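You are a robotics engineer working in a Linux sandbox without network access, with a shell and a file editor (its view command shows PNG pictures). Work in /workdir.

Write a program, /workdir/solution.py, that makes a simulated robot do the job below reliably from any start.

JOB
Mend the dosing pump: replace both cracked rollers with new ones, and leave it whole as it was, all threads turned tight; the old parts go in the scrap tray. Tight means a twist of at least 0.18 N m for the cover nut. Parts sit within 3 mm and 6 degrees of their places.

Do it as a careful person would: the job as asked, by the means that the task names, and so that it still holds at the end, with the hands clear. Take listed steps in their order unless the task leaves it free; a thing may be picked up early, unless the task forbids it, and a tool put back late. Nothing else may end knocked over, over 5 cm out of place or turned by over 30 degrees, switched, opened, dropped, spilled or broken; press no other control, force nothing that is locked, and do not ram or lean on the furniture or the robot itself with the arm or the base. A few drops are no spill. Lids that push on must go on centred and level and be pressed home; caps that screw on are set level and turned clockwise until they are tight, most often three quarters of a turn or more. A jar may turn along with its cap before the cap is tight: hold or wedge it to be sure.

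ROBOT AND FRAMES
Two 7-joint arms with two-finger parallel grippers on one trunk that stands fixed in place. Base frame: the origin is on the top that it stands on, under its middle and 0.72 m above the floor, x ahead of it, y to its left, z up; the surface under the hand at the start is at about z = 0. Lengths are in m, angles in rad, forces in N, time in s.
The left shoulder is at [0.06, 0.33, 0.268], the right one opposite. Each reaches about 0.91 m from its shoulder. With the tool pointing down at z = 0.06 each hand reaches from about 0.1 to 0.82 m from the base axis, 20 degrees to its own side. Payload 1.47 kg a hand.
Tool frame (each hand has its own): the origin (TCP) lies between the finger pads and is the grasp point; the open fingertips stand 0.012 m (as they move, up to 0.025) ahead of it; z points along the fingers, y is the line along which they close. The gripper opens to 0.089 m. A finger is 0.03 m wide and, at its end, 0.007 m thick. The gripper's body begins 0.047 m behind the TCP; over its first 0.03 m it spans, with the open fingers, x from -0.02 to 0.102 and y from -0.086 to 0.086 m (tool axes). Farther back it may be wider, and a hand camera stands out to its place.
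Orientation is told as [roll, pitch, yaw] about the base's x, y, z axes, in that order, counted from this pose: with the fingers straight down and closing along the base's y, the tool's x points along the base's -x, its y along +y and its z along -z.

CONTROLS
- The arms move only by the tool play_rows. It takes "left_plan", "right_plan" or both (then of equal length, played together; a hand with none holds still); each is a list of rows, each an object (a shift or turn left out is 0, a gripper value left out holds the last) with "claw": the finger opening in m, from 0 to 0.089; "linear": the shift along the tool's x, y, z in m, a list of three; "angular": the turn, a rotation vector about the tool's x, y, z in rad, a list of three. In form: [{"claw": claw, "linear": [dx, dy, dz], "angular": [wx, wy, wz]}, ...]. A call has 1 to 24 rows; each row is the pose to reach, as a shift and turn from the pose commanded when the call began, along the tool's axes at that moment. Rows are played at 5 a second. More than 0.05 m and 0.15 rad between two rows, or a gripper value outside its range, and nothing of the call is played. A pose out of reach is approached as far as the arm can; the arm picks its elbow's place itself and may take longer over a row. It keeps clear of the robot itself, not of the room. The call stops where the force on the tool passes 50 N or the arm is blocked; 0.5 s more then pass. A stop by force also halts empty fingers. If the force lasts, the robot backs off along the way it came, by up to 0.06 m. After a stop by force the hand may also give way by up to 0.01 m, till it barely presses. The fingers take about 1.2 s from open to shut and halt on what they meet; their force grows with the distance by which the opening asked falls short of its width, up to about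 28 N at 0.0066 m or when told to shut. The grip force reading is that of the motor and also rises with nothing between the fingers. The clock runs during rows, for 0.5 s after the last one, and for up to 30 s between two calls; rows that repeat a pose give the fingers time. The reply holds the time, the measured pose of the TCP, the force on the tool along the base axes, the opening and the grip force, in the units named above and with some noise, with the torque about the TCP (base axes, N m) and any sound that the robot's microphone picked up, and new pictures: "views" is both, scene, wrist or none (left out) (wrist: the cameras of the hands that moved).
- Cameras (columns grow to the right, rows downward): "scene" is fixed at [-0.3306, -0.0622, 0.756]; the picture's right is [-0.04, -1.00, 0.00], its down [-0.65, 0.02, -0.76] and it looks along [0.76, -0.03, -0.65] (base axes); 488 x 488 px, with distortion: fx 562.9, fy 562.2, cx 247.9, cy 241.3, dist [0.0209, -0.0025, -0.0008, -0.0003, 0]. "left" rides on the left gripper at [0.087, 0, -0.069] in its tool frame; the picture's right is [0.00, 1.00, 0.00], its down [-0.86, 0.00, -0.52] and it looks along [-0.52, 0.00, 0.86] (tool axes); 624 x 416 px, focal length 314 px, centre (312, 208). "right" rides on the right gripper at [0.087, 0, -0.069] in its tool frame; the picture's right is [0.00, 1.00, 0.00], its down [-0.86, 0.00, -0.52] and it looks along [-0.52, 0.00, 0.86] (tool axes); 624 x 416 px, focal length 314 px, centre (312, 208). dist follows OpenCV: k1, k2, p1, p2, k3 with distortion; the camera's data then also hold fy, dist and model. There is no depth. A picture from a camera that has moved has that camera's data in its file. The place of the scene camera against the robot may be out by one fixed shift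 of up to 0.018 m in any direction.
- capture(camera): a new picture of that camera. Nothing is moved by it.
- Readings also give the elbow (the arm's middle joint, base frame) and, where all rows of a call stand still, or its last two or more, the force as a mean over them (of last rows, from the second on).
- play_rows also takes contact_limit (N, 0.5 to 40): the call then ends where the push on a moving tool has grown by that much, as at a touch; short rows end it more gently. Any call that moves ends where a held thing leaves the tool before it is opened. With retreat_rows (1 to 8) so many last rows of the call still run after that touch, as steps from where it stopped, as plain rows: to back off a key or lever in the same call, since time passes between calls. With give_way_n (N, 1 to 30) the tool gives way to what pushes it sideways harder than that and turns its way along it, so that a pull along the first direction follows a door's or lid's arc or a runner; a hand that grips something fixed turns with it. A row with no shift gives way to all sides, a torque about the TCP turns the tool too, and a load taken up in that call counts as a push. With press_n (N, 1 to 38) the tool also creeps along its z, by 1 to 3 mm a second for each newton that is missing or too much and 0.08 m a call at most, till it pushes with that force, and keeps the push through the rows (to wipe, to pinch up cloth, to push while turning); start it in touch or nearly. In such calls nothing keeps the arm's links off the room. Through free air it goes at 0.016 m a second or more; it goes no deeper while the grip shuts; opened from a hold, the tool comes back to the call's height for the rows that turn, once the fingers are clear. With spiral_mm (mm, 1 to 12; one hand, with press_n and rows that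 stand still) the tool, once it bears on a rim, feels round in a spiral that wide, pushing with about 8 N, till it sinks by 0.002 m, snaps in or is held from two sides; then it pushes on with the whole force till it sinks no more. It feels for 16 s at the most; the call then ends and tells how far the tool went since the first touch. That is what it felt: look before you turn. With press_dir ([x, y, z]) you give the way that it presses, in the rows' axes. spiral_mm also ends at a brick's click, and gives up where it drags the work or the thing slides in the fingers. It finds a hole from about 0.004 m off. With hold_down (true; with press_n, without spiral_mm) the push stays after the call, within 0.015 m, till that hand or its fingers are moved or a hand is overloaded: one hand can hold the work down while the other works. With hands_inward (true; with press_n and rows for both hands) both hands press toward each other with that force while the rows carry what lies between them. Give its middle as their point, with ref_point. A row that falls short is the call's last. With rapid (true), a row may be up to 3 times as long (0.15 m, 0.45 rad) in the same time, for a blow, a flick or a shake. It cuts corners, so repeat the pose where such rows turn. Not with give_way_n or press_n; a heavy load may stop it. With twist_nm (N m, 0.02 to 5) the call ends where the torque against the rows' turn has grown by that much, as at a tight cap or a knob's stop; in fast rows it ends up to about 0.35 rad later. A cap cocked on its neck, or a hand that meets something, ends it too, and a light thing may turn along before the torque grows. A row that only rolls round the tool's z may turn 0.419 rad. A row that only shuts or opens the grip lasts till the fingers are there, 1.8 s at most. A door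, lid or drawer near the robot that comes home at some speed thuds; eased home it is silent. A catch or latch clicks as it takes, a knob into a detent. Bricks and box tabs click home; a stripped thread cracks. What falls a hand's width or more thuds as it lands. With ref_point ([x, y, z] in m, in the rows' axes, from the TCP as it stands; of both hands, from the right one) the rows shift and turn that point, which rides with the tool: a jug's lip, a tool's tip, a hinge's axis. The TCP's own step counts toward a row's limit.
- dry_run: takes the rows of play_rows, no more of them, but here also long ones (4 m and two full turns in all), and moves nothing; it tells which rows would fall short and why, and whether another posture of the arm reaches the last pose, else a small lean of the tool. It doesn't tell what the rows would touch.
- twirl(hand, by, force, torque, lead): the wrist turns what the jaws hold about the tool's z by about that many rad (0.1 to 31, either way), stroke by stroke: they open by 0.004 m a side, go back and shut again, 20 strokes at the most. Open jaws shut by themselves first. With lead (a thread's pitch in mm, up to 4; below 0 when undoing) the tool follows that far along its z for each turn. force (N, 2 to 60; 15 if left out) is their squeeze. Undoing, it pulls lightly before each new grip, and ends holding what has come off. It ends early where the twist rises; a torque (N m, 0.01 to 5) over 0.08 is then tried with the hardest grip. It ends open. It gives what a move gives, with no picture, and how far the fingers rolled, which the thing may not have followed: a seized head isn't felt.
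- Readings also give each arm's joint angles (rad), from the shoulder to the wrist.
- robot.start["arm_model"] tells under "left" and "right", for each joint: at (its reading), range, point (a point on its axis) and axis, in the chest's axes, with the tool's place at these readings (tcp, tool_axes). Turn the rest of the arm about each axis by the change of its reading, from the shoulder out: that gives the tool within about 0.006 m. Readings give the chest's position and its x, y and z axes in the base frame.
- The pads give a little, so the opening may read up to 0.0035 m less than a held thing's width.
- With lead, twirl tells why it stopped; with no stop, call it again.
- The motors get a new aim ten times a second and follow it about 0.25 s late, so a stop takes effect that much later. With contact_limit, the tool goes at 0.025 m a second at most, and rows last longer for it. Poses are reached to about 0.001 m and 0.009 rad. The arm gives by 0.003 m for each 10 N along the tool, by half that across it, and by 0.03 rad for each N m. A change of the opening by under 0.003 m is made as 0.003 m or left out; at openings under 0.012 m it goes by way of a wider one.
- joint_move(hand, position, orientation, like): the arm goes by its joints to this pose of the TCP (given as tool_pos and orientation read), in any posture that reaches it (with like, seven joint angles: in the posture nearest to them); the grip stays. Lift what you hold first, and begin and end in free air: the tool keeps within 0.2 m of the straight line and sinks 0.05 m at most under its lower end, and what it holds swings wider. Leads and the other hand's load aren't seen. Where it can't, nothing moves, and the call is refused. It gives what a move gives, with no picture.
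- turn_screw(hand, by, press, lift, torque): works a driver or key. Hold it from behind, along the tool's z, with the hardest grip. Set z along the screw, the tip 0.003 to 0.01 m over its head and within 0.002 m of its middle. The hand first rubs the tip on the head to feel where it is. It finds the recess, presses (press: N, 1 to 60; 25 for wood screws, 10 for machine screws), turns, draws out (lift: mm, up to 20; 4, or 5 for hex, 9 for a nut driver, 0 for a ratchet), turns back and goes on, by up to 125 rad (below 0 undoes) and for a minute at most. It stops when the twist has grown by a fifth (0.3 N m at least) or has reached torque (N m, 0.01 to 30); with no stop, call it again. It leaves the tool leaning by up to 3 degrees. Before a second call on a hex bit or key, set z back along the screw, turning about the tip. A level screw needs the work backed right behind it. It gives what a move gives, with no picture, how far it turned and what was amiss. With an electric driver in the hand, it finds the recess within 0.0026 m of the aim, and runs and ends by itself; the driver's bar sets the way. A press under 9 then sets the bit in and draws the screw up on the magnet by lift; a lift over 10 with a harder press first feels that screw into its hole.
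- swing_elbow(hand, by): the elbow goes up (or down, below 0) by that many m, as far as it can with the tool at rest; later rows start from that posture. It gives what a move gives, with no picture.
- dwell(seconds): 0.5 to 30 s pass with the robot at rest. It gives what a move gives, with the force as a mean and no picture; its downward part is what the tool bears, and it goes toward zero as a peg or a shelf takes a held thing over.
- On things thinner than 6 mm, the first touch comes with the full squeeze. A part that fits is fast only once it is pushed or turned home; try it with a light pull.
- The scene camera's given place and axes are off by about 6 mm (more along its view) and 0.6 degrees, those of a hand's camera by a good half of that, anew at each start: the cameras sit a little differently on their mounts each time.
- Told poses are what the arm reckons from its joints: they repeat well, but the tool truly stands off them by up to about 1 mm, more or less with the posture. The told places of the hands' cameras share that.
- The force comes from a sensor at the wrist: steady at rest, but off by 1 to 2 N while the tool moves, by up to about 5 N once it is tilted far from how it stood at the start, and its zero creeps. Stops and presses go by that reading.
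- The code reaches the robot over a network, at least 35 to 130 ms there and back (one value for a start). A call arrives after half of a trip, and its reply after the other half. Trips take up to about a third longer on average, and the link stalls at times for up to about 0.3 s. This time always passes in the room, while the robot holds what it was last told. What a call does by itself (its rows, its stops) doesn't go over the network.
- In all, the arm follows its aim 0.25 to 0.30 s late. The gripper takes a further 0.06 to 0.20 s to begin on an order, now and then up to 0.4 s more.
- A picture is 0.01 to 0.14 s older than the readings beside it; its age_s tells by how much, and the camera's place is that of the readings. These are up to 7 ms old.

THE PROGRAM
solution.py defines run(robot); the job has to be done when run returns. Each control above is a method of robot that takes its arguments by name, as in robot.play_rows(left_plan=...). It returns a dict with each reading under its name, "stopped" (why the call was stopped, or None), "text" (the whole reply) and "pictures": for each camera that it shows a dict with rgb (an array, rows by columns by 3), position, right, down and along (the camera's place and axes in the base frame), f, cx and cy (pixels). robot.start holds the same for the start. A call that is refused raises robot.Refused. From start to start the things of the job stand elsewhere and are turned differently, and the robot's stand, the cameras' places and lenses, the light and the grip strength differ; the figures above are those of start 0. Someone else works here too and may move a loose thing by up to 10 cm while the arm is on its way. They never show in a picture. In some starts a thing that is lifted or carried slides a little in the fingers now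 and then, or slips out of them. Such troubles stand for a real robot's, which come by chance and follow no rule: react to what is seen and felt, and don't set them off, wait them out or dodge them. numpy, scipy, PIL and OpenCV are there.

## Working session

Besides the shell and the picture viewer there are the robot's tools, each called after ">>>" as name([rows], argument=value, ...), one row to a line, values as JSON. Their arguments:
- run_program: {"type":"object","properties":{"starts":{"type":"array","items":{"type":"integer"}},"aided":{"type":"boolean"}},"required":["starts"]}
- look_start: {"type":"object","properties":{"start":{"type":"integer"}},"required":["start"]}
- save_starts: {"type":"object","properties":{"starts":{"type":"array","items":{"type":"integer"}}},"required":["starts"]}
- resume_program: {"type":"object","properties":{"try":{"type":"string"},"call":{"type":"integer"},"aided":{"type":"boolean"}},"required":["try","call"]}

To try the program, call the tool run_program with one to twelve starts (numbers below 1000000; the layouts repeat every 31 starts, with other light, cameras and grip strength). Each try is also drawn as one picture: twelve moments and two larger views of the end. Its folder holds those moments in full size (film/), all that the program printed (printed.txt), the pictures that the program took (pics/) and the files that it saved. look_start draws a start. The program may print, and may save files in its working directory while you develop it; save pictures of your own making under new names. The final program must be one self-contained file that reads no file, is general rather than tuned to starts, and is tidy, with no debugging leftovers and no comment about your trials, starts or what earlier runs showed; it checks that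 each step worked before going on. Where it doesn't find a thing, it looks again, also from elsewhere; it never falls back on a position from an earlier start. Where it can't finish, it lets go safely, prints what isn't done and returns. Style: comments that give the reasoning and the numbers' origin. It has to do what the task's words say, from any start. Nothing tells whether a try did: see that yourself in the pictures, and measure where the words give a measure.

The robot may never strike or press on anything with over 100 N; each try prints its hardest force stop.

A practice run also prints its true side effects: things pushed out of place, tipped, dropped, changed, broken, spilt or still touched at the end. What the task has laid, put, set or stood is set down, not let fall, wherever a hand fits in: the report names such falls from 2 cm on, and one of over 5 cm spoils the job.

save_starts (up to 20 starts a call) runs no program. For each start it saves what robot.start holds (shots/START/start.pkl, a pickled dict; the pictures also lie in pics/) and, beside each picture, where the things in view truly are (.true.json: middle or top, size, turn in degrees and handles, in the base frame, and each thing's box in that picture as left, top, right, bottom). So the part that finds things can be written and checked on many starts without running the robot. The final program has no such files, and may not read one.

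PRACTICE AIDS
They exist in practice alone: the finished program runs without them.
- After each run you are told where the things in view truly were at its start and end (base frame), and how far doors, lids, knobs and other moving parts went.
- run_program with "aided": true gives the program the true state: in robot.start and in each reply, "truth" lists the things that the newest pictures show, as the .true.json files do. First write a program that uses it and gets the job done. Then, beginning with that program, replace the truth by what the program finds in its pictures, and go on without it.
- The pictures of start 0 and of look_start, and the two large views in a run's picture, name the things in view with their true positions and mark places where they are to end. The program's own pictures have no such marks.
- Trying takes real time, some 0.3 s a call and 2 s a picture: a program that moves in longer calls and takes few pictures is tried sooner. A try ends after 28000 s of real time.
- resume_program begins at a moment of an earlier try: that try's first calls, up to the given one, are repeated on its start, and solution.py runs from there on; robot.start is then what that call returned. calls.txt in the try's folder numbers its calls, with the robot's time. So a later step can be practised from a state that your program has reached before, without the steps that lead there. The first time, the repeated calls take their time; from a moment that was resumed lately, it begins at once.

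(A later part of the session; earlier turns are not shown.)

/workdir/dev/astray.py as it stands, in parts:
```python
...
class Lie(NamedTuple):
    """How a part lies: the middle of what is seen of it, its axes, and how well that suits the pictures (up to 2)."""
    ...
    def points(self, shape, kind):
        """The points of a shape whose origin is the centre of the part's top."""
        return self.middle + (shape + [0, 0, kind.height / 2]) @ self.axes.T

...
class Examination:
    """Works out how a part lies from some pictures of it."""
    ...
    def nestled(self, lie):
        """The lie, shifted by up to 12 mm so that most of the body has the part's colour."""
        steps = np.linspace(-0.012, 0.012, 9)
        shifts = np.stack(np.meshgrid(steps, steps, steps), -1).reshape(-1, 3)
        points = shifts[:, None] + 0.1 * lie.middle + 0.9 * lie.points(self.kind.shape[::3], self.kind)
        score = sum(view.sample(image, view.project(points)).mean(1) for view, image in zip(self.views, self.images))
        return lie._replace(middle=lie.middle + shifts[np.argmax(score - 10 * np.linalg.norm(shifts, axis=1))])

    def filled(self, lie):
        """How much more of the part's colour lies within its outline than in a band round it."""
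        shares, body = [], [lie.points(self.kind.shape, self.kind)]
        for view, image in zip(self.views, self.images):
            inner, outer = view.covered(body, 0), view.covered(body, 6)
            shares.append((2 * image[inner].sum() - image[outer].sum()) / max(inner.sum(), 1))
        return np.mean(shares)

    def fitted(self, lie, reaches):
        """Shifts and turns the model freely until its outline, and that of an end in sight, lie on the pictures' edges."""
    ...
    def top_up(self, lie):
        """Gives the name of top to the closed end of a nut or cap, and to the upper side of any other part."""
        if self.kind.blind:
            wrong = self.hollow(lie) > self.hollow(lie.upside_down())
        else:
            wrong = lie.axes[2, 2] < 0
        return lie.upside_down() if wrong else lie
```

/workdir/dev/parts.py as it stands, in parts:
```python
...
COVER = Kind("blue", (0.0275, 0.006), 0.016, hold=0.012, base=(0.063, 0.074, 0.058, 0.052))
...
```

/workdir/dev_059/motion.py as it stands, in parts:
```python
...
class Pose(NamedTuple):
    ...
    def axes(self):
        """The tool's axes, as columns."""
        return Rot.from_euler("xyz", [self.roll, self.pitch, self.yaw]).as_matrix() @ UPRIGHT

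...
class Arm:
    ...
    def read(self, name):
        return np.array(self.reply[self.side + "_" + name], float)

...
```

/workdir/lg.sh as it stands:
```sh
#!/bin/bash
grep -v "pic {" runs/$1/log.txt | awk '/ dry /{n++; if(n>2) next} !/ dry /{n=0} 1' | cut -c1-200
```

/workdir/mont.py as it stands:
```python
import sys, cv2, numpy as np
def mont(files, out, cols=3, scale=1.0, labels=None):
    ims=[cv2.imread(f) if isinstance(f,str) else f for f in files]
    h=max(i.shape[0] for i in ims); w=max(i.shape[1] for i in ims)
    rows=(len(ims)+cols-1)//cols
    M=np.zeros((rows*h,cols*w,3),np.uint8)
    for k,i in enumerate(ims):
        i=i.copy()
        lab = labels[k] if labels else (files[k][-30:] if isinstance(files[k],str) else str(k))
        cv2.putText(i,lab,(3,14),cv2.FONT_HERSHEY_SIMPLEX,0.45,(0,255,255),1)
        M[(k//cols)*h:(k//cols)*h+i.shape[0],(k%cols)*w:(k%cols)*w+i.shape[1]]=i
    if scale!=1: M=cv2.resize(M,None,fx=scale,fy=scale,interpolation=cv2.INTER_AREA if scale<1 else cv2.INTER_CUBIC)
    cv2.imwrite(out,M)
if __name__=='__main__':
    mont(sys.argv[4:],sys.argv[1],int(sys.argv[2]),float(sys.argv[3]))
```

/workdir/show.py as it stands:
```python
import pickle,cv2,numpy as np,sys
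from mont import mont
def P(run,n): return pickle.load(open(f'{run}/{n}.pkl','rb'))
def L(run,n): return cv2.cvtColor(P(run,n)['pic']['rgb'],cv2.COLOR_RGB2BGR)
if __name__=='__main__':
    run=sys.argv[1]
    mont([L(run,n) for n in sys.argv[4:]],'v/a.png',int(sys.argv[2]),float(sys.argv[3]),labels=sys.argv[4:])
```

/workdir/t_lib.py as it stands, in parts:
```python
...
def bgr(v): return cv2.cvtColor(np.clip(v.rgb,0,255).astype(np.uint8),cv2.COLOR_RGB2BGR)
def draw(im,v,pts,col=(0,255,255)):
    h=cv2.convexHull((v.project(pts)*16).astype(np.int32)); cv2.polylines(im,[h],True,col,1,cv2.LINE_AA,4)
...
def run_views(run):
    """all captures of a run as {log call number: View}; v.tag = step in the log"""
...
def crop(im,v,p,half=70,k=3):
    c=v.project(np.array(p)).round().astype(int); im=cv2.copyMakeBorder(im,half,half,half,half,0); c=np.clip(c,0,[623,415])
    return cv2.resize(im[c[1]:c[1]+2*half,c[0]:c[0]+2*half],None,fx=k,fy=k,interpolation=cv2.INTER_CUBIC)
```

```bash
cd /workdir; for s in 405 415 413; do echo "===== $s"; n=$(./lg.sh 060_start$s | grep -n "STAGED" | head -1 | cut -d: -f1); ./lg.sh 060_start$s | sed -n "$((n-3)),$((n+30))p" | grep -v "swing_elbow\|ranked" | cut -c1-190; done
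```

```text
===== 405
[170 308s]   approach -> ([355.0, 459.0, 120.0], -147, (-0.58), (0.0), 'room', [40.0, 40.0, 40.0], 'q', [0.2, 0.2, -0.6, 2.2, 0.1, 1.4, 0.0])
[171 310s]    play_rows {'contact_limit': 3} stopped in row 7 (left hand): the force on the tool changed by as much as w [] p [354.7, 458.8, 86.8] F [0.2, 0.9, -2.3] w 0.0561
[171 310s]   lower -> (1.4, 'F', [0.2, 0.9, -2.3])
STAGED heading -147 pitch -0.58
[173 313s] search cover
[177 321s]   approach -> ([433.0, 451.0, 300.0], 0, 0.45, 0.0, 'room', [40.0, 40.0, 40.0], 'q', [-0.1, 0.1, -0.1, 1.7, -0.1, 1.8, 2.9])
[178 321s]   suspects -> [([338.0, 448.0, 67.0], (1.71)), ([341.0, 445.0, 67.0], (1.58))]
[180 325s]   approach -> ([315.0, 456.0, 240.0], -20, 0, 0.0, 'room', [40.0, 40.0, 40.0], 'q', [-0.2, -0.7, -0.2, 2.6, -0.2, 1.2, 2.5])
[183 329s]   approach -> ([343.0, 472.0, 240.0], -100, 0, 0.0, 'room', [40.0, 40.0, 40.0], 'q', [0.2, -0.6, -0.5, 2.5, -0.3, 1.2, 1.2])
[186 333s]   approach -> ([363.0, 448.0, 240.0], -180, 0, 0.0, 'room', [40.0, 40.0, 40.0], 'q', [0.6, -0.7, -0.8, 2.4, -0.5, 1.3, 0.1])
[187 333s]   examine -> (3, [339.0, 448.0, 74.0], 'tilt', 6, 'merit', (1.46), 'err [23.6, 16.4, -70.5] tilt 68 dyaw -1')
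[187 333s]   search -> ('bench', [337.9, 447.8, 75.5])
RIGHTED in 14 err [22.9, 15.8, -69.5] tilt 68 dyaw -1
[187 333s] pick_up cover
[191 340s]   approach -> ([338.0, 448.0, 88.0], 122, 0.0, 0.0, 'room', [40.0, 40.0, 40.0], 'q', [0.2, -0.5, -0.6, 2.7, -0.4, 0.9, -1.1])
[192 340s]   recognise -> (True, [333.0, 449.2, 77.0], 'err [19.0, 18.2, -68.0] tilt 67 dyaw -1')
[194 343s]    play_rows {'contact_limit': 4} stopped in row 5 (left hand): the force on the tool changed by as much as w [] p [333.8, 449.0, 108.3] F [0.7, 1.1, 0.5] w 0.0297
[195 344s]    play_rows {'contact_limit': 6} stopped in row 2 (left hand): the force on the tool changed by as much as w [] p [334.7, 449.4, 108.0] F [1.0, 0.7, 1.0] w 0.0297
[195 344s]   lower -> (19.0, 'F', [1.0, 0.7, 1.0])
[196 346s]  FAIL pick_up something is in the way of the fingers at the cover
staging failed something is in the way of the fingers at the cover
[196 346s] search cover
[200 356s]   approach -> ([423.0, 449.0, 300.0], 0, 0.45, 0.0, 'room', [40.0, 40.0, 40.0], 'q', [-0.7, 0.1, 0.5, 1.8, -0.1, 1.8, 2.9])
[201 356s]   suspects -> [([339.0, 448.0, 67.0], (1.66)), ([337.0, 448.0, 67.0], (1.65))]
[203 360s]   approach -> ([316.0, 457.0, 240.0], -20, 0, 0.0, 'room', [40.0, 40.0, 40.0], 'q', [-0.7, -0.7, 0.2, 2.6, 0.1, 1.2, 2.2])
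[206 363s]   approach -> ([344.0, 473.0, 240.0], -100, 0, 0.0, 'room', [40.0, 40.0, 40.0], 'q', [-0.4, -0.5, -0.1, 2.5, -0.0, 1.2, 1.0])
===== 415
[168 340s]   approach -> ([324.0, 225.0, 120.0], -163, (-0.58), (0.0), 'room', [40.0, 37.0, 40.0], 'q', [0.1, -0.0, 0.1, 2.4, 0.3, 1.3, 0.3])
[169 342s]    play_rows {'contact_limit': 3} stopped in row 8 (left hand): the force on the tool changed by as much as w [] p [323.6, 224.8, 89.7] F [0.1, 0.5, -2.0] w 0.056
[169 342s]   lower -> (3.8, 'F', [0.1, 0.5, -2.0])
STAGED heading -163 pitch -0.58
[171 345s] search cover
[175 354s]   approach -> ([400.0, 221.0, 300.0], 0, 0.45, 0.0, 'room', [40.0, 40.0, 40.0], 'q', [0.7, -0.0, -0.4, 1.9, 0.1, 1.8, -2.9])
[176 354s]   suspects -> [([301.0, 219.0, 67.0], (1.76)), ([298.0, 234.0, 67.0], (1.55))]
[178 359s]   approach -> ([277.0, 211.0, 240.0], 20, 0, 0.0, 'room', [40.0, 40.0, 40.0], 'q', [0.6, -0.8, -0.1, 2.7, -0.1, 1.3, -2.2])
[181 362s]   approach -> ([305.0, 194.0, 240.0], 100, 0, 0.0, 'room', [40.0, 40.0, 40.0], 'q', [0.3, -0.7, 0.2, 2.6, 0.1, 1.2, -1.0])
[184 366s]   approach -> ([326.0, 219.0, 240.0], -180, 0, 0.0, 'room', [40.0, 40.0, 40.0], 'q', [-0.1, -0.7, 0.4, 2.6, 0.3, 1.3, 0.1])
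[185 366s]   examine -> (3, [304.0, 220.0, 76.0], 'tilt', 72, 'merit', (1.69), 'err [26.8, 8.6, -72.0] tilt 68 dyaw -0')
[185 366s]   search -> ('astray', [303.8, 219.6, 76.0])
[185 366s] gather cover
[188 372s]   approach -> ([322.0, 225.0, 93.0], -164, (-0.38), (0.01), 'room', [40.0, 40.0, 40.0], 'q', [-0.2, -0.2, 0.4, 2.5, 0.3, 1.2, 0.3])
[189 375s]   lower -> (-0.1, 'F', [0.4, 0.5, -0.1])
[190 377s]   close_on -> ([-5.1, -0.0, 18.1], 'err [34.0, 10.8, -69.5] tilt 68 dyaw -0', 0.056)
[192 382s] lay_aside cover
[192 382s]   free_spots -> [([325.0, 15.0], 0), ([325.0, 15.0], 165), ([325.0, 15.0], 90)]
[195 390s]   approach -> ([290.0, 227.0, 91.0], 90, 0.9, 0.0, 'room', [40.0, 40.0, 40.0], 'q', [0.7, -0.7, -1.1, 3.0, 0.3, 0.8, -2.1])
[196 392s]    play_rows {'contact_limit': 3} stopped in row 4 (left hand): the force on the tool changed by as much as w [] p [290.5, 240.9, 97.0] F [0.1, 0.1, -1.7] w 0.056
[197 393s]    play_rows {'contact_limit': 5} stopped in row 3 (left hand): the force on the tool changed by as much as w [] p [290.7, 239.4, 94.7] F [0.2, 0.4, -2.0] w 0.056
[197 393s]   lower -> (22.3, 'F', [0.2, 0.4, -2.0])
[199 395s] search cover
[203 403s]   approach -> ([381.0, 228.0, 300.0], 0, 0.45, 0.0, 'room', [40.0, 40.0, 40.0], 'q', [0.6, -0.1, -0.3, 1.9, 0.1, 1.8, -2.9])
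[204 403s]   suspects -> [([290.0, 229.0, 67.0], (1.77)), ([290.0, 229.0, 67.0], (1.75))]
[206 407s]   approach -> ([266.0, 220.0, 240.0], 20, 0, 0.0, 'room', [40.0, 40.0, 40.0], 'q', [0.5, -0.9, 0.0, 2.7, 0.0, 1.3, -2.3])
===== 413
[166 303s]   approach -> ([345.0, 186.0, 120.0], 146, (-0.58), (0.0), 'room', [40.0, 40.0, 40.0], 'q', [0.9, 0.1, -0.4, 2.2, -0.0, 1.4, -0.1])
[167 305s]    play_rows {'contact_limit': 3} stopped in row 7 (left hand): the force on the tool changed by as much as w [] p [345.2, 185.5, 88.5] F [1.0, -0.6, -1.3] w 0.0559
[167 305s]   lower -> (3.4, 'F', [1.0, -0.6, -1.3])
STAGED heading 146 pitch -0.58
[169 307s] search cover
[173 316s]   approach -> ([423.0, 193.0, 300.0], 0, 0.45, 0.0, 'room', [40.0, 40.0, 40.0], 'q', [1.2, 0.1, -1.0, 1.7, 0.2, 1.8, -2.9])
[174 316s]   suspects -> [([322.0, 195.0, 67.0], (1.83)), ([324.0, 198.0, 67.0], (1.83))]
[177 320s]   approach -> ([299.0, 186.0, 240.0], 20, 0, 0.0, 'room', [40.0, 40.0, 40.0], 'q', [1.1, -0.8, -0.4, 2.6, -0.3, 1.3, -1.9])
[180 324s]   approach -> ([327.0, 170.0, 240.0], 100, 0, 0.0, 'room', [40.0, 40.0, 40.0], 'q', [0.8, -0.6, -0.2, 2.5, -0.1, 1.2, -0.7])
[183 328s]   approach -> ([348.0, 195.0, 240.0], -180, 0, 0.0, 'room', [40.0, 40.0, 40.0], 'q', [0.5, -0.5, -0.0, 2.5, -0.0, 1.2, 0.4])
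[184 328s]   examine -> (3, [328.0, 199.0, 72.0], 'tilt', 6, 'merit', (1.54), 'err [22.6, -14.5, -72.7] tilt 66 dyaw 1')
[184 328s]   search -> ('bench', [326.9, 199.1, 75.5])
RIGHTED in 15 err [21.9, -13.9, -69.5] tilt 66 dyaw 0
[184 328s] pick_up cover
[187 334s]   approach -> ([327.0, 199.0, 88.0], -125, 0.0, 0.0, 'room', [40.0, 40.0, 40.0], 'q', [0.3, -0.5, 0.2, 2.8, 0.1, 0.8, 1.3])
[188 334s]   seen recognise [-2.9, -4.1, 0.0] 0.19 err [22.9, -14.9, -69.5] tilt 65 dyaw 0
[188 334s]   recognise -> (False, [326.9, 199.1, 75.5], 'err [22.9, -14.9, -69.5] tilt 65 dyaw 0')
[188 334s] lay_aside cover
[188 334s]   free_spots -> [([315.0, 205.0], 15), ([315.0, 205.0], 120), ([315.0, 205.0], 75)]
CRASH Traceback (most recent call last):
  File "solution.py", line 2332, in s
    try: return step(*a)
                ~~~~^^^^
  File "solution.py", line 2210, in remove
    self.pick_up(part); self.lay_aside(part)
                        ~~~~~~~~~~~~~~^^^^^^
  File "solution.py", line 2288, in g
    try: r=f(self,*a,**kw)
```

```bash
cd /workdir; ./lg.sh 060_start415 | awk -F'[[ ]' '($2>=206 && $2<=250) || $2==""' | grep -v "swing_elbow\|ranked" | cut -c1-260 | head -40; echo ====; ./lg.sh 060_start405 | grep "examine\|suspects\|search ->\|FAIL" | sed -n 5,22p | cut -c1-150; echo; ./lg.sh 060_start409 | grep "examine\|search ->\|FAIL" | cut -c1-150
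```

```text
[206 407s]   approach -> ([266.0, 220.0, 240.0], 20, 0, 0.0, 'room', [40.0, 40.0, 40.0], 'q', [0.5, -0.9, 0.0, 2.7, 0.0, 1.3, -2.3])
[209 411s]   approach -> ([294.0, 204.0, 240.0], 100, 0, 0.0, 'room', [40.0, 40.0, 40.0], 'q', [0.1, -0.8, 0.3, 2.6, 0.2, 1.3, -1.1])
[212 415s]   approach -> ([315.0, 229.0, 240.0], -180, 0, 0.0, 'room', [40.0, 40.0, 40.0], 'q', [-0.3, -0.8, 0.5, 2.6, 0.4, 1.3, -0.0])
[213 415s]   examine -> (3, [291.0, 229.0, 68.0], 'tilt', 3, 'merit', (1.66), 'err [1.4, 0.4, -8.8] tilt 0 dyaw -0')
[213 415s]   search -> ('bench', [291.4, 228.9, 75.5])
[213 415s] pick_up cover
[216 420s]   approach -> ([291.0, 229.0, 88.0], -180, 0.0, 0.0, 'room', [40.0, 40.0, 40.0], 'q', [-0.2, -0.8, 0.7, 2.9, 0.5, 1.0, -0.0])
[217 420s]   recognise -> (True, [291.2, 228.8, 77.0], 'err [1.2, -0.2, 0.0] tilt 0 dyaw 0')
[219 424s]   lower -> (0.4, 'F', [0.0, 0.5, -0.3])
[220 424s]   seen shows [-0.3, 0.1, 0.0] 0.82 err [1.2, -0.2, 0.0] tilt 0 dyaw 0
[221 425s]   close_on -> ([0.6, 0.0, 12.6], 'err [1.2, -0.2, 0.0] tilt 0 dyaw 0', 0.0122)
[222 426s] lay_aside cover
[222 426s]   free_spots -> [([325.0, 15.0], 0), ([325.0, 15.0], 165), ([325.0, 15.0], 90)]
[225 434s]   approach -> ([290.0, 216.0, 87.0], 90, 0.0, 0.0, 'room', [40.0, 40.0, 40.0], 'q', [0.5, -0.6, 0.0, 2.9, -0.0, 0.8, -1.1])
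[226 436s]    play_rows {'contact_limit': 3} stopped in row 7 (left hand): the force on the tool changed by as much as w [] p [290.8, 215.5, 89.7] F [0.4, 1.0, -1.5] w 0.0122
[226 436s]   lower -> (19.1, 'F', [0.4, 1.0, -1.5])
[230 440s]   dry 12 : row 7, 8, 9, 10, 11, 12 (row 7: joint 2, 4 at its end (1 is at the shoulder); short by 0.003 m and 0.105 rad; another posture of the arm reaches the last pose)
[231 440s]   dry 12 : row 7, 8, 9, 10, 11, 12 (row 7: joint 2, 4 at its end (1 is at the shoulder); short by 0.003 m and 0.105 rad; another posture of the arm reaches the last pose)
[238 440s]   dry 12 : row 7, 8, 9, 10, 11, 12 (row 7: joint 2, 4 at its end (1 is at the shoulder); short by 0.003 m and 0.105 rad; another posture of the arm reaches the last pose)
[239 440s]   dry 12 : row 7, 8, 9, 10, 11, 12 (row 7: joint 2, 4 at its end (1 is at the shoulder); short by 0.003 m and 0.105 rad; another posture of the arm reaches the last pose)
[246 440s]   dry 13 : row 7, 8, 9, 10, 11, 12, 13 (row 7: joint 2, 4 at its end (1 is at the shoulder); short by 0.005 m and 0.175 rad; no clear posture reaches the last pose from here
[247 440s]   dry 13 : row 7, 8, 9, 10, 11, 12, 13 (row 7: joint 2, 4 at its end (1 is at the shoulder); short by 0.005 m and 0.175 rad; no clear posture reaches the last pose from here
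====
[201 356s]   suspects -> [([339.0, 448.0, 67.0], (1.66)), ([337.0, 448.0, 67.0], (1.65))]
[210 367s]   examine -> (3, [339.0, 448.0, 74.0], 'tilt', 6, 'merit', (1.49), 'err [23.7, 16.4, -71.0] tilt 68 dyaw -1')
[210 367s]   search -> ('astray', [338.7, 448.4, 74.0])
[216 378s]  FAIL gather something is in the way of the fingers at the cover
[224 390s]   suspects -> [([340.0, 445.0, 67.0], (1.48)), ([336.0, 447.0, 67.0], (1.37))]
[233 402s]   examine -> (3, [337.0, 448.0, 74.0], 'tilt', 6, 'merit', (1.47), 'err [23.5, 16.2, -70.7] tilt 68 dyaw -2')
[237 410s]   suspects -> [([337.0, 450.0, 67.0], (1.44)), ([341.0, 448.0, 67.0], (1.43))]
[242 423s]   suspects -> []
[242 423s]   search -> ('astray', [337.5, 448.2, 74.3])
[250 436s]  FAIL gather something is in the way of the fingers at the cover
[266 466s]   suspects -> [([341.0, 443.0, 67.0], (1.21)), ([336.0, 447.0, 67.0], (1.12))]
[275 477s]   examine -> (3, [338.0, 448.0, 74.0], 'tilt', 6, 'merit', (1.49), 'err [23.6, 16.3, -71.2] tilt 68 dyaw -2')
[279 486s]   suspects -> [([337.0, 450.0, 67.0], (1.14)), ([341.0, 448.0, 67.0], (1.13))]
[284 499s]   suspects -> []
[288 503s]   suspects -> []
[292 508s]   suspects -> [([341.0, 459.0, 67.0], (0.93))]
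[296 512s]   suspects -> []
[299 515s]   suspects -> []

[196 343s]   examine -> (3, [87.0, -151.0, 71.0], 'tilt', 72, 'merit', (1.56), 'err [25.7, 1.3, -73.8] tilt 68 dyaw 1')
[196 343s]   search -> ('astray', [86.7, -150.7, 73.0])
[232 396s]   examine -> (3, [118.0, -116.0, 67.0], 'tilt', 2, 'merit', (1.71), 'err [-0.4, -1.6, -13.0] tilt 2 dyaw -0')
[232 396s]   search -> ('bench', [117.4, -115.8, 75.5])
[300 462s]   examine -> (3, [77.0, -119.0, 73.0], 'tilt', 82, 'merit', (1.57), 'err [-25.8, -6.2, -73.5] tilt 71 dyaw 0')
[300 462s]   search -> ('astray', [77.2, -119.2, 74.6])
[332 510s]   examine -> (3, [122.0, -113.0, 67.0], 'tilt', 2, 'merit', (1.74), 'err [-0.9, -1.1, -12.8] tilt 2 dyaw -0')
[332 510s]   search -> ('bench', [121.8, -113.3, 75.5])
[406 584s]   examine -> (3, [101.0, -113.0, 74.0], 'tilt', 60, 'merit', (1.51), 'err [25.9, 3.8, -72.3] tilt 65 dyaw 0')
[406 584s]   search -> ('astray', [100.9, -113.2, 78.5])
[511 654s]   examine -> (2, [17.0, -168.0, 65.0], 'tilt', 1, 'merit', (1.56), 'err [-0.6, -0.4, -8.8] tilt 0 dyaw 4')
[511 654s]   search -> ('bench', [17.3, -168.5, 75.5])
```

```bash
cd /workdir; ./lg.sh 060_start415 | awk -F'[[ ]' '($2>=248 && $2<=345) || $2==""' | grep -v " dry \|ranked" | cut -c1-300 | head -30; cat > t51.py <<'EOF'
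exec(open('t_lib.py').read())
ims=[]
for run,ns,mid in (('060_start405',(181,184,187),(339,448,74)),('060_start413',(178,181,184),(328,199,72))):
    pump,V=run_views(run)
    views=[V[n] for n in ns]; ex=Examination(views,COVER); mid=np.array(mid)/1000
    res=[]
    for tilt in (0,1.19,-1.19):
        rough=[ex.fitted(ex.nestled(Lie(mid,Rot.from_euler('xz',(tilt,yaw)).as_matrix())),(12,7)) for yaw in np.arange(8)*np.pi/8]
        r=max(rough,key=lambda l:l.merit); f=ex.top_up(ex.fitted(r,(6,3,3)))
        print(run,'start',round(tilt,2),'rough',round(r.merit,2),round(np.degrees(r.tilt)),'fine',round(f.merit,2),round(ex.filled(f),2),round(np.degrees(f.tilt)),(f.middle*1000).round(1),f.axes[:,2].round(2))
        res.append(f)
    f=max(res,key=lambda l:l.merit)
    for v in views:
        im=bgr(v); draw(im,v,f.points(COVER.shape,COVER)); ims.append(crop(im,v,f.middle,85,2))
mont(ims,'v/a.png',3,1)
EOF
python3 t51.py
```

```text
[271 450s]   approach -> ([299.0, 215.0, 93.0], 0, (0.79), (0.0), 'room', [40.0, 40.0, 40.0], 'q', [0.8, 0.3, -0.6, 2.2, 0.3, 1.6, -3.1])
[273 452s]   lower -> (-0.2, 'F', [0.6, 0.9, -0.2])
[274 454s]   close_on -> ([-5.2, 0.0, 17.1], 'err [0.8, -14.1, 0.0] tilt 0 dyaw 90', 0.056)
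[278 464s]   approach -> ([272.0, 188.0, 123.0], 56, (-0.4), (0.0), 'room', [40.0, 40.0, 40.0], 'q', [0.5, -0.6, 0.4, 2.9, -0.2, 0.9, -1.2])
[279 466s]    play_rows {'contact_limit': 3} stopped in row 8 (left hand): the force on the tool changed by as much as w [] p [272.3, 188.0, 93.5] F [0.3, 0.9, -2.2] w 0.056
[279 466s]   lower -> (4.6, 'F', [0.3, 0.9, -2.2])
[281 468s] search cover
[284 474s]   approach -> ([369.0, 198.0, 300.0], 0, 0.45, 0.0, 'room', [40.0, 40.0, 40.0], 'q', [0.8, -0.1, -0.5, 1.9, 0.1, 1.7, -2.8])
[285 474s]   suspects -> [([278.0, 207.0, 67.0], (1.81))]
[287 478s]   approach -> ([255.0, 199.0, 240.0], 20, 0, 0.0, 'room', [40.0, 40.0, 40.0], 'q', [0.7, -0.9, -0.1, 2.7, -0.1, 1.3, -2.1])
[290 482s]   approach -> ([283.0, 182.0, 240.0], 100, 0, 0.0, 'room', [40.0, 40.0, 40.0], 'q', [0.4, -0.8, 0.2, 2.6, 0.1, 1.3, -0.9])
[293 486s]   approach -> ([304.0, 207.0, 240.0], -180, 0, 0.0, 'room', [40.0, 40.0, 40.0], 'q', [-0.0, -0.8, 0.4, 2.6, 0.3, 1.3, 0.2])
[294 486s]   examine -> (3, [284.0, 204.0, 76.0], 'tilt', 76, 'merit', (1.62), 'err [-14.1, -21.8, -72.2] tilt 68 dyaw -0')
[294 486s]   search -> ('astray', [283.9, 204.2, 75.8])
[294 486s] gather cover
[297 493s]   approach -> ([272.0, 188.0, 91.0], -124, (0.46), (0.02), 'room', [40.0, 40.0, 40.0], 'q', [-0.1, -1.2, 1.2, 2.8, 0.7, 1.2, 1.3])
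[298 495s]   lower -> (0.6, 'F', [0.4, 0.8, -0.2])
[299 497s]   close_on -> ([5.0, 0.0, 18.4], 'err [-18.5, -28.2, -70.3] tilt 68 dyaw -0', 0.056)
[301 502s] lay_aside cover
[301 502s]   free_spots -> [([325.0, 15.0], 0), ([325.0, 15.0], 165), ([325.0, 15.0], 90)]
[302 506s]    swing_elbow [0.637, -0.654, 0.3, 2.793, -0.297, 1.11, 1.99]
[304 510s]   approach -> ([289.0, 215.0, 101.0], 180, -0.65, 0.0, 'room', [40.0, 34.0, 40.0], 'q', [1.0, 0.0, -0.7, 2.4, 0.2, 1.4, 0.2])
[305 512s]    play_rows {'contact_limit': 3} stopped in row 7 (left hand): the force on the tool changed by as much as w [] p [293.2, 214.5, 97.6] F [0.4, 0.4, -2.1] w 0.056
[305 512s]   lower -> (12.2, 'F', [0.4, 0.4, -2.1])
[307 515s] search cover
[311 524s]   approach -> ([376.0, 214.0, 300.0], 0, 0.45, 0.0, 'room', [40.0, 40.0, 40.0], 'q', [2.0, -0.8, -1.2, 1.9, -0.4, 1.9, -2.2])
[312 524s]   suspects -> [([290.0, 215.0, 67.0], (1.77)), ([290.0, 216.0, 67.0], (1.7))]
[313 527s]    swing_elbow [1.0, -0.145, -0.688, 1.937, 0.054, 1.745, -2.803]
[313 527s]    swing_elbow {'hand': 'left', 'by': 0.15} None ['left hand out of reach, approached as far as the arm can: row 1'] p [376.9, 214.1, 299.6] F [-0.1, 0.8, -0.1] w 0.0397
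[315 530s]   approach -> ([266.0, 207.0, 240.0], 20, 0, 0.0, 'room', [40.0, 40.0, 40.0], 'q', [0.8, -0.9, -0.2, 2.7, -0.2, 1.3, -2.1])
060_start405 start 0 rough 1.19 4 fine 1.45 0.65 6 [338.6 448.4  74.4] [-0.08 -0.07  0.99]
060_start405 start 1.19 rough 0.81 67 fine 0.78 0.33 83 [334.  447.8  82.3] [-0.84 -0.54  0.12]
060_start405 start -1.19 rough 1.29 106 fine 1.4 0.63 75 [338.  447.8  75.1] [0.82 0.52 0.26]
060_start413 start 0 rough 1.42 5 fine 1.53 0.73 6 [327.5 198.5  72.3] [-0.08  0.08  0.99]
060_start413 start 1.19 rough 1.41 72 fine 1.47 0.71 74 [327.2 198.4  73.6] [ 0.79 -0.55  0.28]
060_start413 start -1.19 rough 1.24 60 fine 1.28 0.71 55 [327.6 197.3  75. ] [-0.68  0.46  0.57]
```

View /workdir/v/a.png

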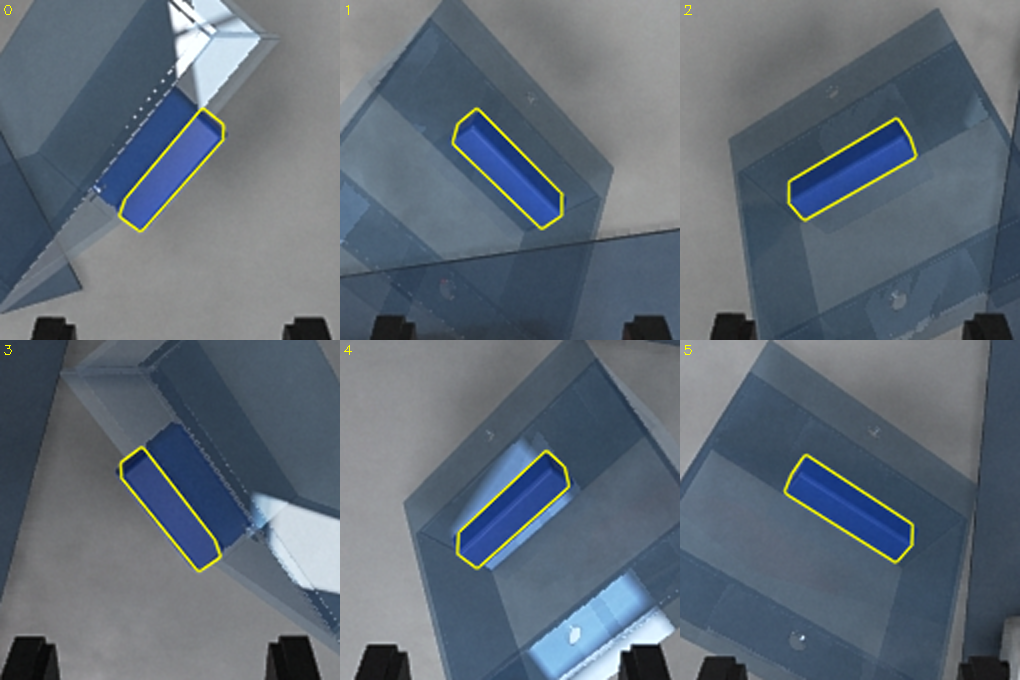

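```bash
cd /workdir; n=$(./lg.sh 060_start415 | grep -n "stopped on its way" | head -1 | cut -d: -f1); grep -v "pic {" runs/060_start415/log.txt | grep -v " dry \|ranked" | awk -F'[[ ]' '($2>=322 && $2<=420)' | cut -c1-330 | sed -n 1,44p
```

```text
[322 538s]   examine -> (3, [291.0, 216.0, 68.0], 'tilt', 2, 'merit', (1.68), 'err [0.4, 1.0, -9.3] tilt 0 dyaw -0')
[322 538s]   search -> ('bench', [291.7, 216.0, 75.5])
[322 538s] pick_up cover
[325 545s]   approach -> ([292.0, 216.0, 88.0], 90, 0.0, 0.0, 'room', [40.0, 40.0, 40.0], 'q', [0.5, -0.6, -0.0, 2.9, -0.0, 0.9, -1.1])
[326 545s]   recognise -> (True, [291.6, 215.5, 77.0], 'err [0.6, 0.5, 0.0] tilt 0 dyaw -0')
[328 549s]   lower -> (-0.1, 'F', [0.4, 0.3, -0.1])
[329 549s]   seen shows [0.0, 0.7, 0.0] 0.78 err [0.6, 0.5, 0.0] tilt 0 dyaw -0
[330 550s]   close_on -> ([-0.7, 0.0, 11.9], 'err [0.6, 0.5, 0.0] tilt 0 dyaw -0', 0.0122)
[331 551s] lay_aside cover
[331 551s]   free_spots -> [([325.0, 15.0], 0), ([325.0, 15.0], 165), ([325.0, 15.0], 90)]
[333 556s]   approach -> ([290.0, 214.0, 86.0], 90, 0.0, 0.0, 'room', [40.0, 40.0, 40.0], 'q', [0.5, -0.6, -0.0, 2.9, -0.0, 0.8, -1.1])
[334 558s]    play_rows {'contact_limit': 3} stopped in row 7 (left hand): the force on the tool changed by as much as w [] p [289.8, 214.9, 89.3] F [0.4, 0.1, -2.3] w 0.0122
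[334 558s]   lower -> (19.4, 'F', [0.4, 0.1, -2.3])
[339 566s]   approach -> ([298.0, 216.0, 93.0], 0, (0.79), (0.0), 'room', [40.0, 40.0, 40.0], 'q', [0.8, 0.2, -0.6, 2.2, 0.3, 1.6, -3.1])
[341 568s]   lower -> (0.1, 'F', [0.4, 0.8, -0.4])
[342 570s]   close_on -> ([-5.3, -0.0, 17.9], 'err [-1.2, 0.5, 0.0] tilt 0 dyaw -0', 0.056)
[347 584s]   approach -> ([307.0, 244.0, 123.0], -122, (-0.4), (0.0), 'room', [40.0, 40.0, 40.0], 'q', [-0.3, -0.4, 0.4, 2.8, 0.6, 1.1, 0.7])
[348 586s]    play_rows {'contact_limit': 3} stopped in row 8 (left hand): the force on the tool changed by as much as w [] p [307.8, 243.4, 93.0] F [0.5, 0.0, -1.3] w 0.056
[348 586s]   lower -> (4.3, 'F', [0.5, 0.0, -1.3])
[350 589s] search cover
[354 600s]   approach -> ([392.0, 233.0, 300.0], 0, 0.45, 0.0, 'room', [40.0, 40.0, 40.0], 'q', [0.6, -0.1, -0.4, 1.9, 0.1, 1.8, -2.9])
[355 600s]   suspects -> [([295.0, 227.0, 67.0], (1.72))]
[357 603s]   approach -> ([272.0, 218.0, 240.0], 20, 0, 0.0, 'room', [40.0, 40.0, 40.0], 'q', [0.5, -0.9, -0.0, 2.7, -0.0, 1.3, -2.3])
[360 607s]   approach -> ([300.0, 202.0, 240.0], 100, 0, 0.0, 'room', [40.0, 40.0, 40.0], 'q', [0.2, -0.7, 0.3, 2.6, 0.2, 1.3, -1.1])
[363 611s]   approach -> ([321.0, 227.0, 240.0], -180, 0, 0.0, 'room', [40.0, 40.0, 40.0], 'q', [-0.2, -0.8, 0.5, 2.6, 0.4, 1.3, 0.0])
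[364 611s]   examine -> (3, [299.0, 227.0, 75.0], 'tilt', 11, 'merit', (1.3), 'err [15.5, 23.3, -73.2] tilt 68 dyaw 0')
[364 611s]   search -> ('astray', [298.5, 227.3, 76.2])
[364 611s] gather cover
[367 617s]    play_rows {} stopped in row 12 (left hand): the force on the tool passed its limit at 50 N (the readings are from after the stop); the commanded pose is now the measured one [] p [291.1, 216.5, 164.3] F [-0.2, 0.4, 0.1] w 0.0294
[367 617s]  FAIL gather the left arm was stopped on its way
[367 617s] review
[371 625s]   approach -> ([381.0, 216.0, 300.0], 0, 0.45, 0.0, 'room', [40.0, 40.0, 40.0], 'q', [0.7, -0.1, -0.4, 1.9, 0.1, 1.8, -2.8])
[372 625s]   recognise -> (True, [153.8, 38.3, 33.0], 'err [7.8, -16.7, 0.0] tilt 0 dyaw -90')
[372 625s] gather cover
[376 634s]    play_rows {} stopped in row 5 (left hand): the force on the tool passed its limit at 50 N (the readings are from after the stop); the commanded pose is now the measured one [] p [290.7, 215.8, 164.1] F [0.5, -0.4, 1.0] w 0.0294
[376 634s]  FAIL gather the left arm was stopped on its way
[376 634s] review
[380 642s]   approach -> ([381.0, 216.0, 300.0], 0, 0.45, 0.0, 'room', [40.0, 40.0, 40.0], 'q', [0.7, -0.1, -0.4, 1.9, 0.1, 1.8, -2.8])
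[381 642s]   recognise -> (True, [154.2, 38.1, 33.0], 'err [8.2, -16.9, -0.0] tilt 0 dyaw -90')
[381 642s] gather cover
[385 651s]    play_rows {} stopped in row 5 (left hand): the force on the tool passed its limit at 50 N (the readings are from after the stop); the commanded pose is now the measured one [] p [290.7, 216.0, 163.9] F [0.0, -0.4, 0.5] w 0.0294
[385 651s]  FAIL gather the left arm was stopped on its way
[385 651s] review
[389 659s]   approach -> ([381.0, 216.0, 300.0], 0, 0.45, 0.0, 'room', [40.0, 40.0, 40.0], 'q', [0.7, -0.1, -0.5, 1.9, 0.1, 1.7, -2.8])
```

View /workdir/runs/060_start415/film/11_806s.png

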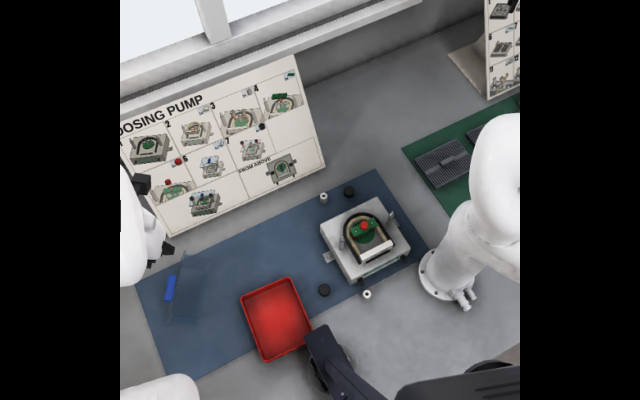

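```bash
cd /workdir && cp final_a.py solution.py && wc -l solution.py && ls && diff -r dev dev_059 | head -150
```

```text
2164 solution.py
build.sh
cand.npy
dev
dev_016
dev_017
dev_023
dev_027
dev_028
dev_031
dev_042
dev_045
dev_049
dev_050
dev_053
dev_056
dev_059
dset.py
e_1.py
e_2.py
e_3.py
ed.py
final_a.py
geo.py
lay.py
lg.sh
mont.py
o1.txt
o2.txt
o_0.txt
o_1.txt
o_2.txt
o_3.txt
o_4.txt
o_5.txt
p1.py
p2.py
p3.py
p4.py
p46.py
p5.py
pics
pm.py
pv.py
runs
shots
show.py
solution.py
start0
t1.py
t2.py
t20.py
t21.py
t22.py
t23.py
t24.out
t24.py
t25.py
t26.py
t27.py
t28.py
t29.py
t3.py
t30.py
t31.py
t32.py
t33.py
t34.py
t35.py
t36.py
t37.py
t38.py
t39.py
t4.py
t40.py
t41.py
t42.py
t43.py
t44.py
t45.py
t46.py
t47.py
t48.py
t49.py
t5.py
t50.py
t51.py
t6.py
t_cal.py
t_col.py
t_find.py
t_hand.py
t_lib.py
t_pump.py
tab.py
v
diff -r dev/astray.py dev_059/astray.py
52,53c52,53
<     else:  # on its side the cover rests on the edges of its plate and its narrower foot, at 68 degrees
<         angles = [(tilt, yaw) for tilt in ((0, -1.19, 1.19) if kind.base else (0, np.pi / 2)) for yaw in yaws(8)]
---
>     else:
>         angles = [(tilt, yaw) for tilt in (0, np.pi / 2) for yaw in yaws(8)]
diff -r dev/flow.py dev_059/flow.py
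111,117c111,114
<     turns, grips = [(spin, 0) for spin in range(0, 360, 15 if kind.round else 90)], {}
<     if not kind.base:
<         turns, tips, shifts = turns + [(0, 90), (0, -90)], range(0, 360, 10), (0, -0.007, 0.007)
<     elif lie.tilt < 0.8:  # the cover's handle is best taken square to its plate
<         tips, shifts = [0], (0, -0.007, 0.007)
<     else:  # on its side, it is taken by its ends with the fingers' corners
<         tips, shifts = range(-50, 51, 10), (-0.011, -0.007, 0.007, 0.011)
---
>     turns = [(spin, 0) for spin in range(0, 360, 15 if kind.round else 90)]
>     # The cover's plate lets the fingers come from straight above only, and 13 mm down its handle.
>     turns, tips = (turns, [0]) if kind.base else (turns + [(0, 90), (0, -90)], range(0, 360, 10))
>     depths, grips = (0.008, 0.005, 0.002, -0.002)[bool(kind.base):], {}
127c124
<         for shift, depth in product(shifts, (0.008, 0.005, 0.002, -0.002)):
---
>         for shift, depth in product((0, -0.007, 0.007), depths):
129,130d125
<             if kind.base and Solid((0, 0, -kind.height / 2), 0, kind.base).distance((hand - middle) @ tool.T).min() < 0.002:
<                 continue
diff -r dev/parts.py dev_059/parts.py
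14,15c14,15
<     body under it, and the half width of its foot; holes: their places along its length, and radii;
<     blind: whether it has a hole in its underside alone. The sizes are those of this pump model, in m.
---
>     body under it; holes: their places along its length, and radii; blind: whether it has a hole in
>     its underside alone. The sizes are those of this pump model, in m.
30,31c30
<         top, foot = (-height, base[3]) if base else (0, y)
<         self.skin = skin([(-self.tall, -x, x, -foot, foot), (top, -x, x, -y, y)], 9, self.round).reshape(-1, 3)
---
>         self.skin = skin([(-self.tall, -x, x, -y, y), (-height if base else 0, -x, x, -y, y)], 9, self.round).reshape(-1, 3)
42c41
< COVER = Kind("blue", (0.0275, 0.006), 0.016, hold=0.012, base=(0.063, 0.074, 0.058, 0.052))
---
> COVER = Kind("blue", (0.0275, 0.006), 0.016, hold=0.012, base=(0.063, 0.074, 0.058))
Only in dev: side.py
```

```bash
cd /workdir && cat dev/astray.py
```

```text
# ---------------------------------------------------------------- parts that lie anyhow

class Lie(NamedTuple):
    """How a part lies: the middle of what is seen of it, its axes, and how well that suits the pictures (up to 2)."""

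    middle: np.ndarray
    axes: np.ndarray
    merit: float = 0.0

    @property
    def tilt(self):
        return np.arccos(np.clip(self.axes[2, 2], -1, 1))

    def points(self, shape, kind):
        """The points of a shape whose origin is the centre of the part's top."""
        return self.middle + (shape + [0, 0, kind.height / 2]) @ self.axes.T

    def floor(self, kind):
        """The height of the part's lowest point or, if it lies on something, of the highest floor: the tray's."""
        return min(self.points(kind.skin, kind)[:, 2].min(), 0.007)

    def upside_down(self):
        return self._replace(axes=self.axes * [1, -1, -1])

    def facing(self, view):
        """The cosine between the part's top and the way to the camera."""
        return self.axes[:, 2] @ (view.place - self.middle) / np.linalg.norm(view.place - self.middle)


def likeness(view, kind):
    """For each pixel, from 0 to 1, how much it has the part's colour."""
    if kind is not NEW_ROLLER:
        return view.mask(kind.colour).astype(np.float32)
    light = np.log(view.light + 10)  # its lit side is a fifth brighter than the bench, at the least
    return view.mask("white") * np.clip(6 * (light - np.log(view.background(view.light) + 10)), 0, 1)


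def patches(view, kind, distance):
    """For each pixel, how much it is the middle of a patch of the part's colour and size that stands by itself."""
    scale = view.focal / distance
    image = blurred(likeness(view, kind) * view.open, 0.5 * scale * np.sqrt(kind.half.prod()))
    return image - ring_values(image, 1.8 * scale * kind.half[0])[9]


def attitudes(kind):
    """Ways that a part may lie, close enough together for a fit to get from one of them to the truth."""
    yaws = lambda count: np.arange(count) * np.pi / count
    if kind.round:
        angles = [(0, 0)] + [(np.pi / 2, yaw) for yaw in yaws(6)] + [(0.7, 2 * yaw) for yaw in yaws(4)]
    else:  # on its side the cover rests on the edges of its plate and its narrower foot, at 68 degrees
        angles = [(tilt, yaw) for tilt in ((0, -1.19, 1.19) if kind.base else (0, np.pi / 2)) for yaw in yaws(8)]
    return [Rot.from_euler("xz", pair).as_matrix() for pair in angles]


class Examination:
    """Works out how a part lies from some pictures of it."""

    def __init__(self, views, kind):
        self.views, self.kind = views, kind
        self.images = [blurred(likeness(view, kind), 1.5) for view in views]

    def nestled(self, lie):
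        """The lie, shifted by up to 12 mm so that most of the body has the part's colour."""
        steps = np.linspace(-0.012, 0.012, 9)
        shifts = np.stack(np.meshgrid(steps, steps, steps), -1).reshape(-1, 3)
        points = shifts[:, None] + 0.1 * lie.middle + 0.9 * lie.points(self.kind.shape[::3], self.kind)
        score = sum(view.sample(image, view.project(points)).mean(1) for view, image in zip(self.views, self.images))
        return lie._replace(middle=lie.middle + shifts[np.argmax(score - 10 * np.linalg.norm(shifts, axis=1))])

    def filled(self, lie):
        """How much more of the part's colour lies within its outline than in a band round it."""
        shares, body = [], [lie.points(self.kind.shape, self.kind)]
        for view, image in zip(self.views, self.images):
            inner, outer = view.covered(body, 0), view.covered(body, 6)
            shares.append((2 * image[inner].sum() - image[outer].sum()) / max(inner.sum(), 1))
        return np.mean(shares)

    def fitted(self, lie, reaches):
        """Shifts and turns the model freely until its outline, and that of an end in sight, lie on the pictures' edges."""
        kind, half = self.kind, np.array([0, 0, self.kind.height / 2])
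        moved = lambda x: (lie.middle + x[:3], Rot.from_rotvec(x[3:]).as_matrix() @ lie.axes)
        for reach in reaches:
            edges = []
            for view in self.views:
                outlines, facing = [(kind.shape + half, None)], lie.facing(view)
                if abs(facing) > 0.3:
                    outlines += [(shape + np.sign(facing) * half, tint) for shape, tint in kind.face]
                edges += [(view, outline_edges(view, shape, lie.middle, lie.axes, tint, reach)) for shape, tint in outlines]
            misses = lambda pose: np.concatenate([edge_misses(view, found, *pose) for view, found in edges])
            x = least_squares(lambda x: np.concatenate([misses(moved(x)), x * [100, 100, 100, 3, 3, 3]]), np.zeros(6),
                              loss="soft_l1", f_scale=reach / 6, x_scale=[1e-3] * 3 + [0.1] * 3, max_nfev=8).x
            lie = Lie(*moved(x))
        share = (np.abs(misses(lie[:2])) < 1.0).sum() / sum(max(found[3], 0.5 * OUTLINE_POINTS) for _, found in edges)
        return lie._replace(merit=share + self.filled(lie))

    def best(self, starts, reach):
        """The best lie that fits from these starts lead to; they may be off by `reach` pixels."""
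        merit = lambda lie: lie.merit
        rough = sorted((self.fitted(lie, (reach, 0.6 * reach)) for lie in starts), key=merit)
        return max((self.fitted(lie, (max(0.5 * reach, 3), 3, 3)) for lie in rough[-4:]), key=merit)

    def hollow(self, lie):
        """From 1 if the top shows a dark hole in its middle to -1 if it is plain; 0 if it is not in sight."""
        votes = [0.0]
        for view in self.views:
            if lie.facing(view) > 0.2:
                middle, rim = (view.at_points(view.light + 5, lie.points(circle(radius, 0), self.kind))
                               for radius in (0.002, 0.7 * self.kind.radius))
                votes.append(np.clip(5 * (0.8 - np.percentile(middle, 30) / np.median(rim)), -1, 1))
        return max(votes, key=abs)

    def top_up(self, lie):
        """Gives the name of top to the closed end of a nut or cap, and to the upper side of any other part."""
        if self.kind.blind:
            wrong = self.hollow(lie) > self.hollow(lie.upside_down())
        else:
            wrong = lie.axes[2, 2] < 0
        return lie.upside_down() if wrong else lie
```

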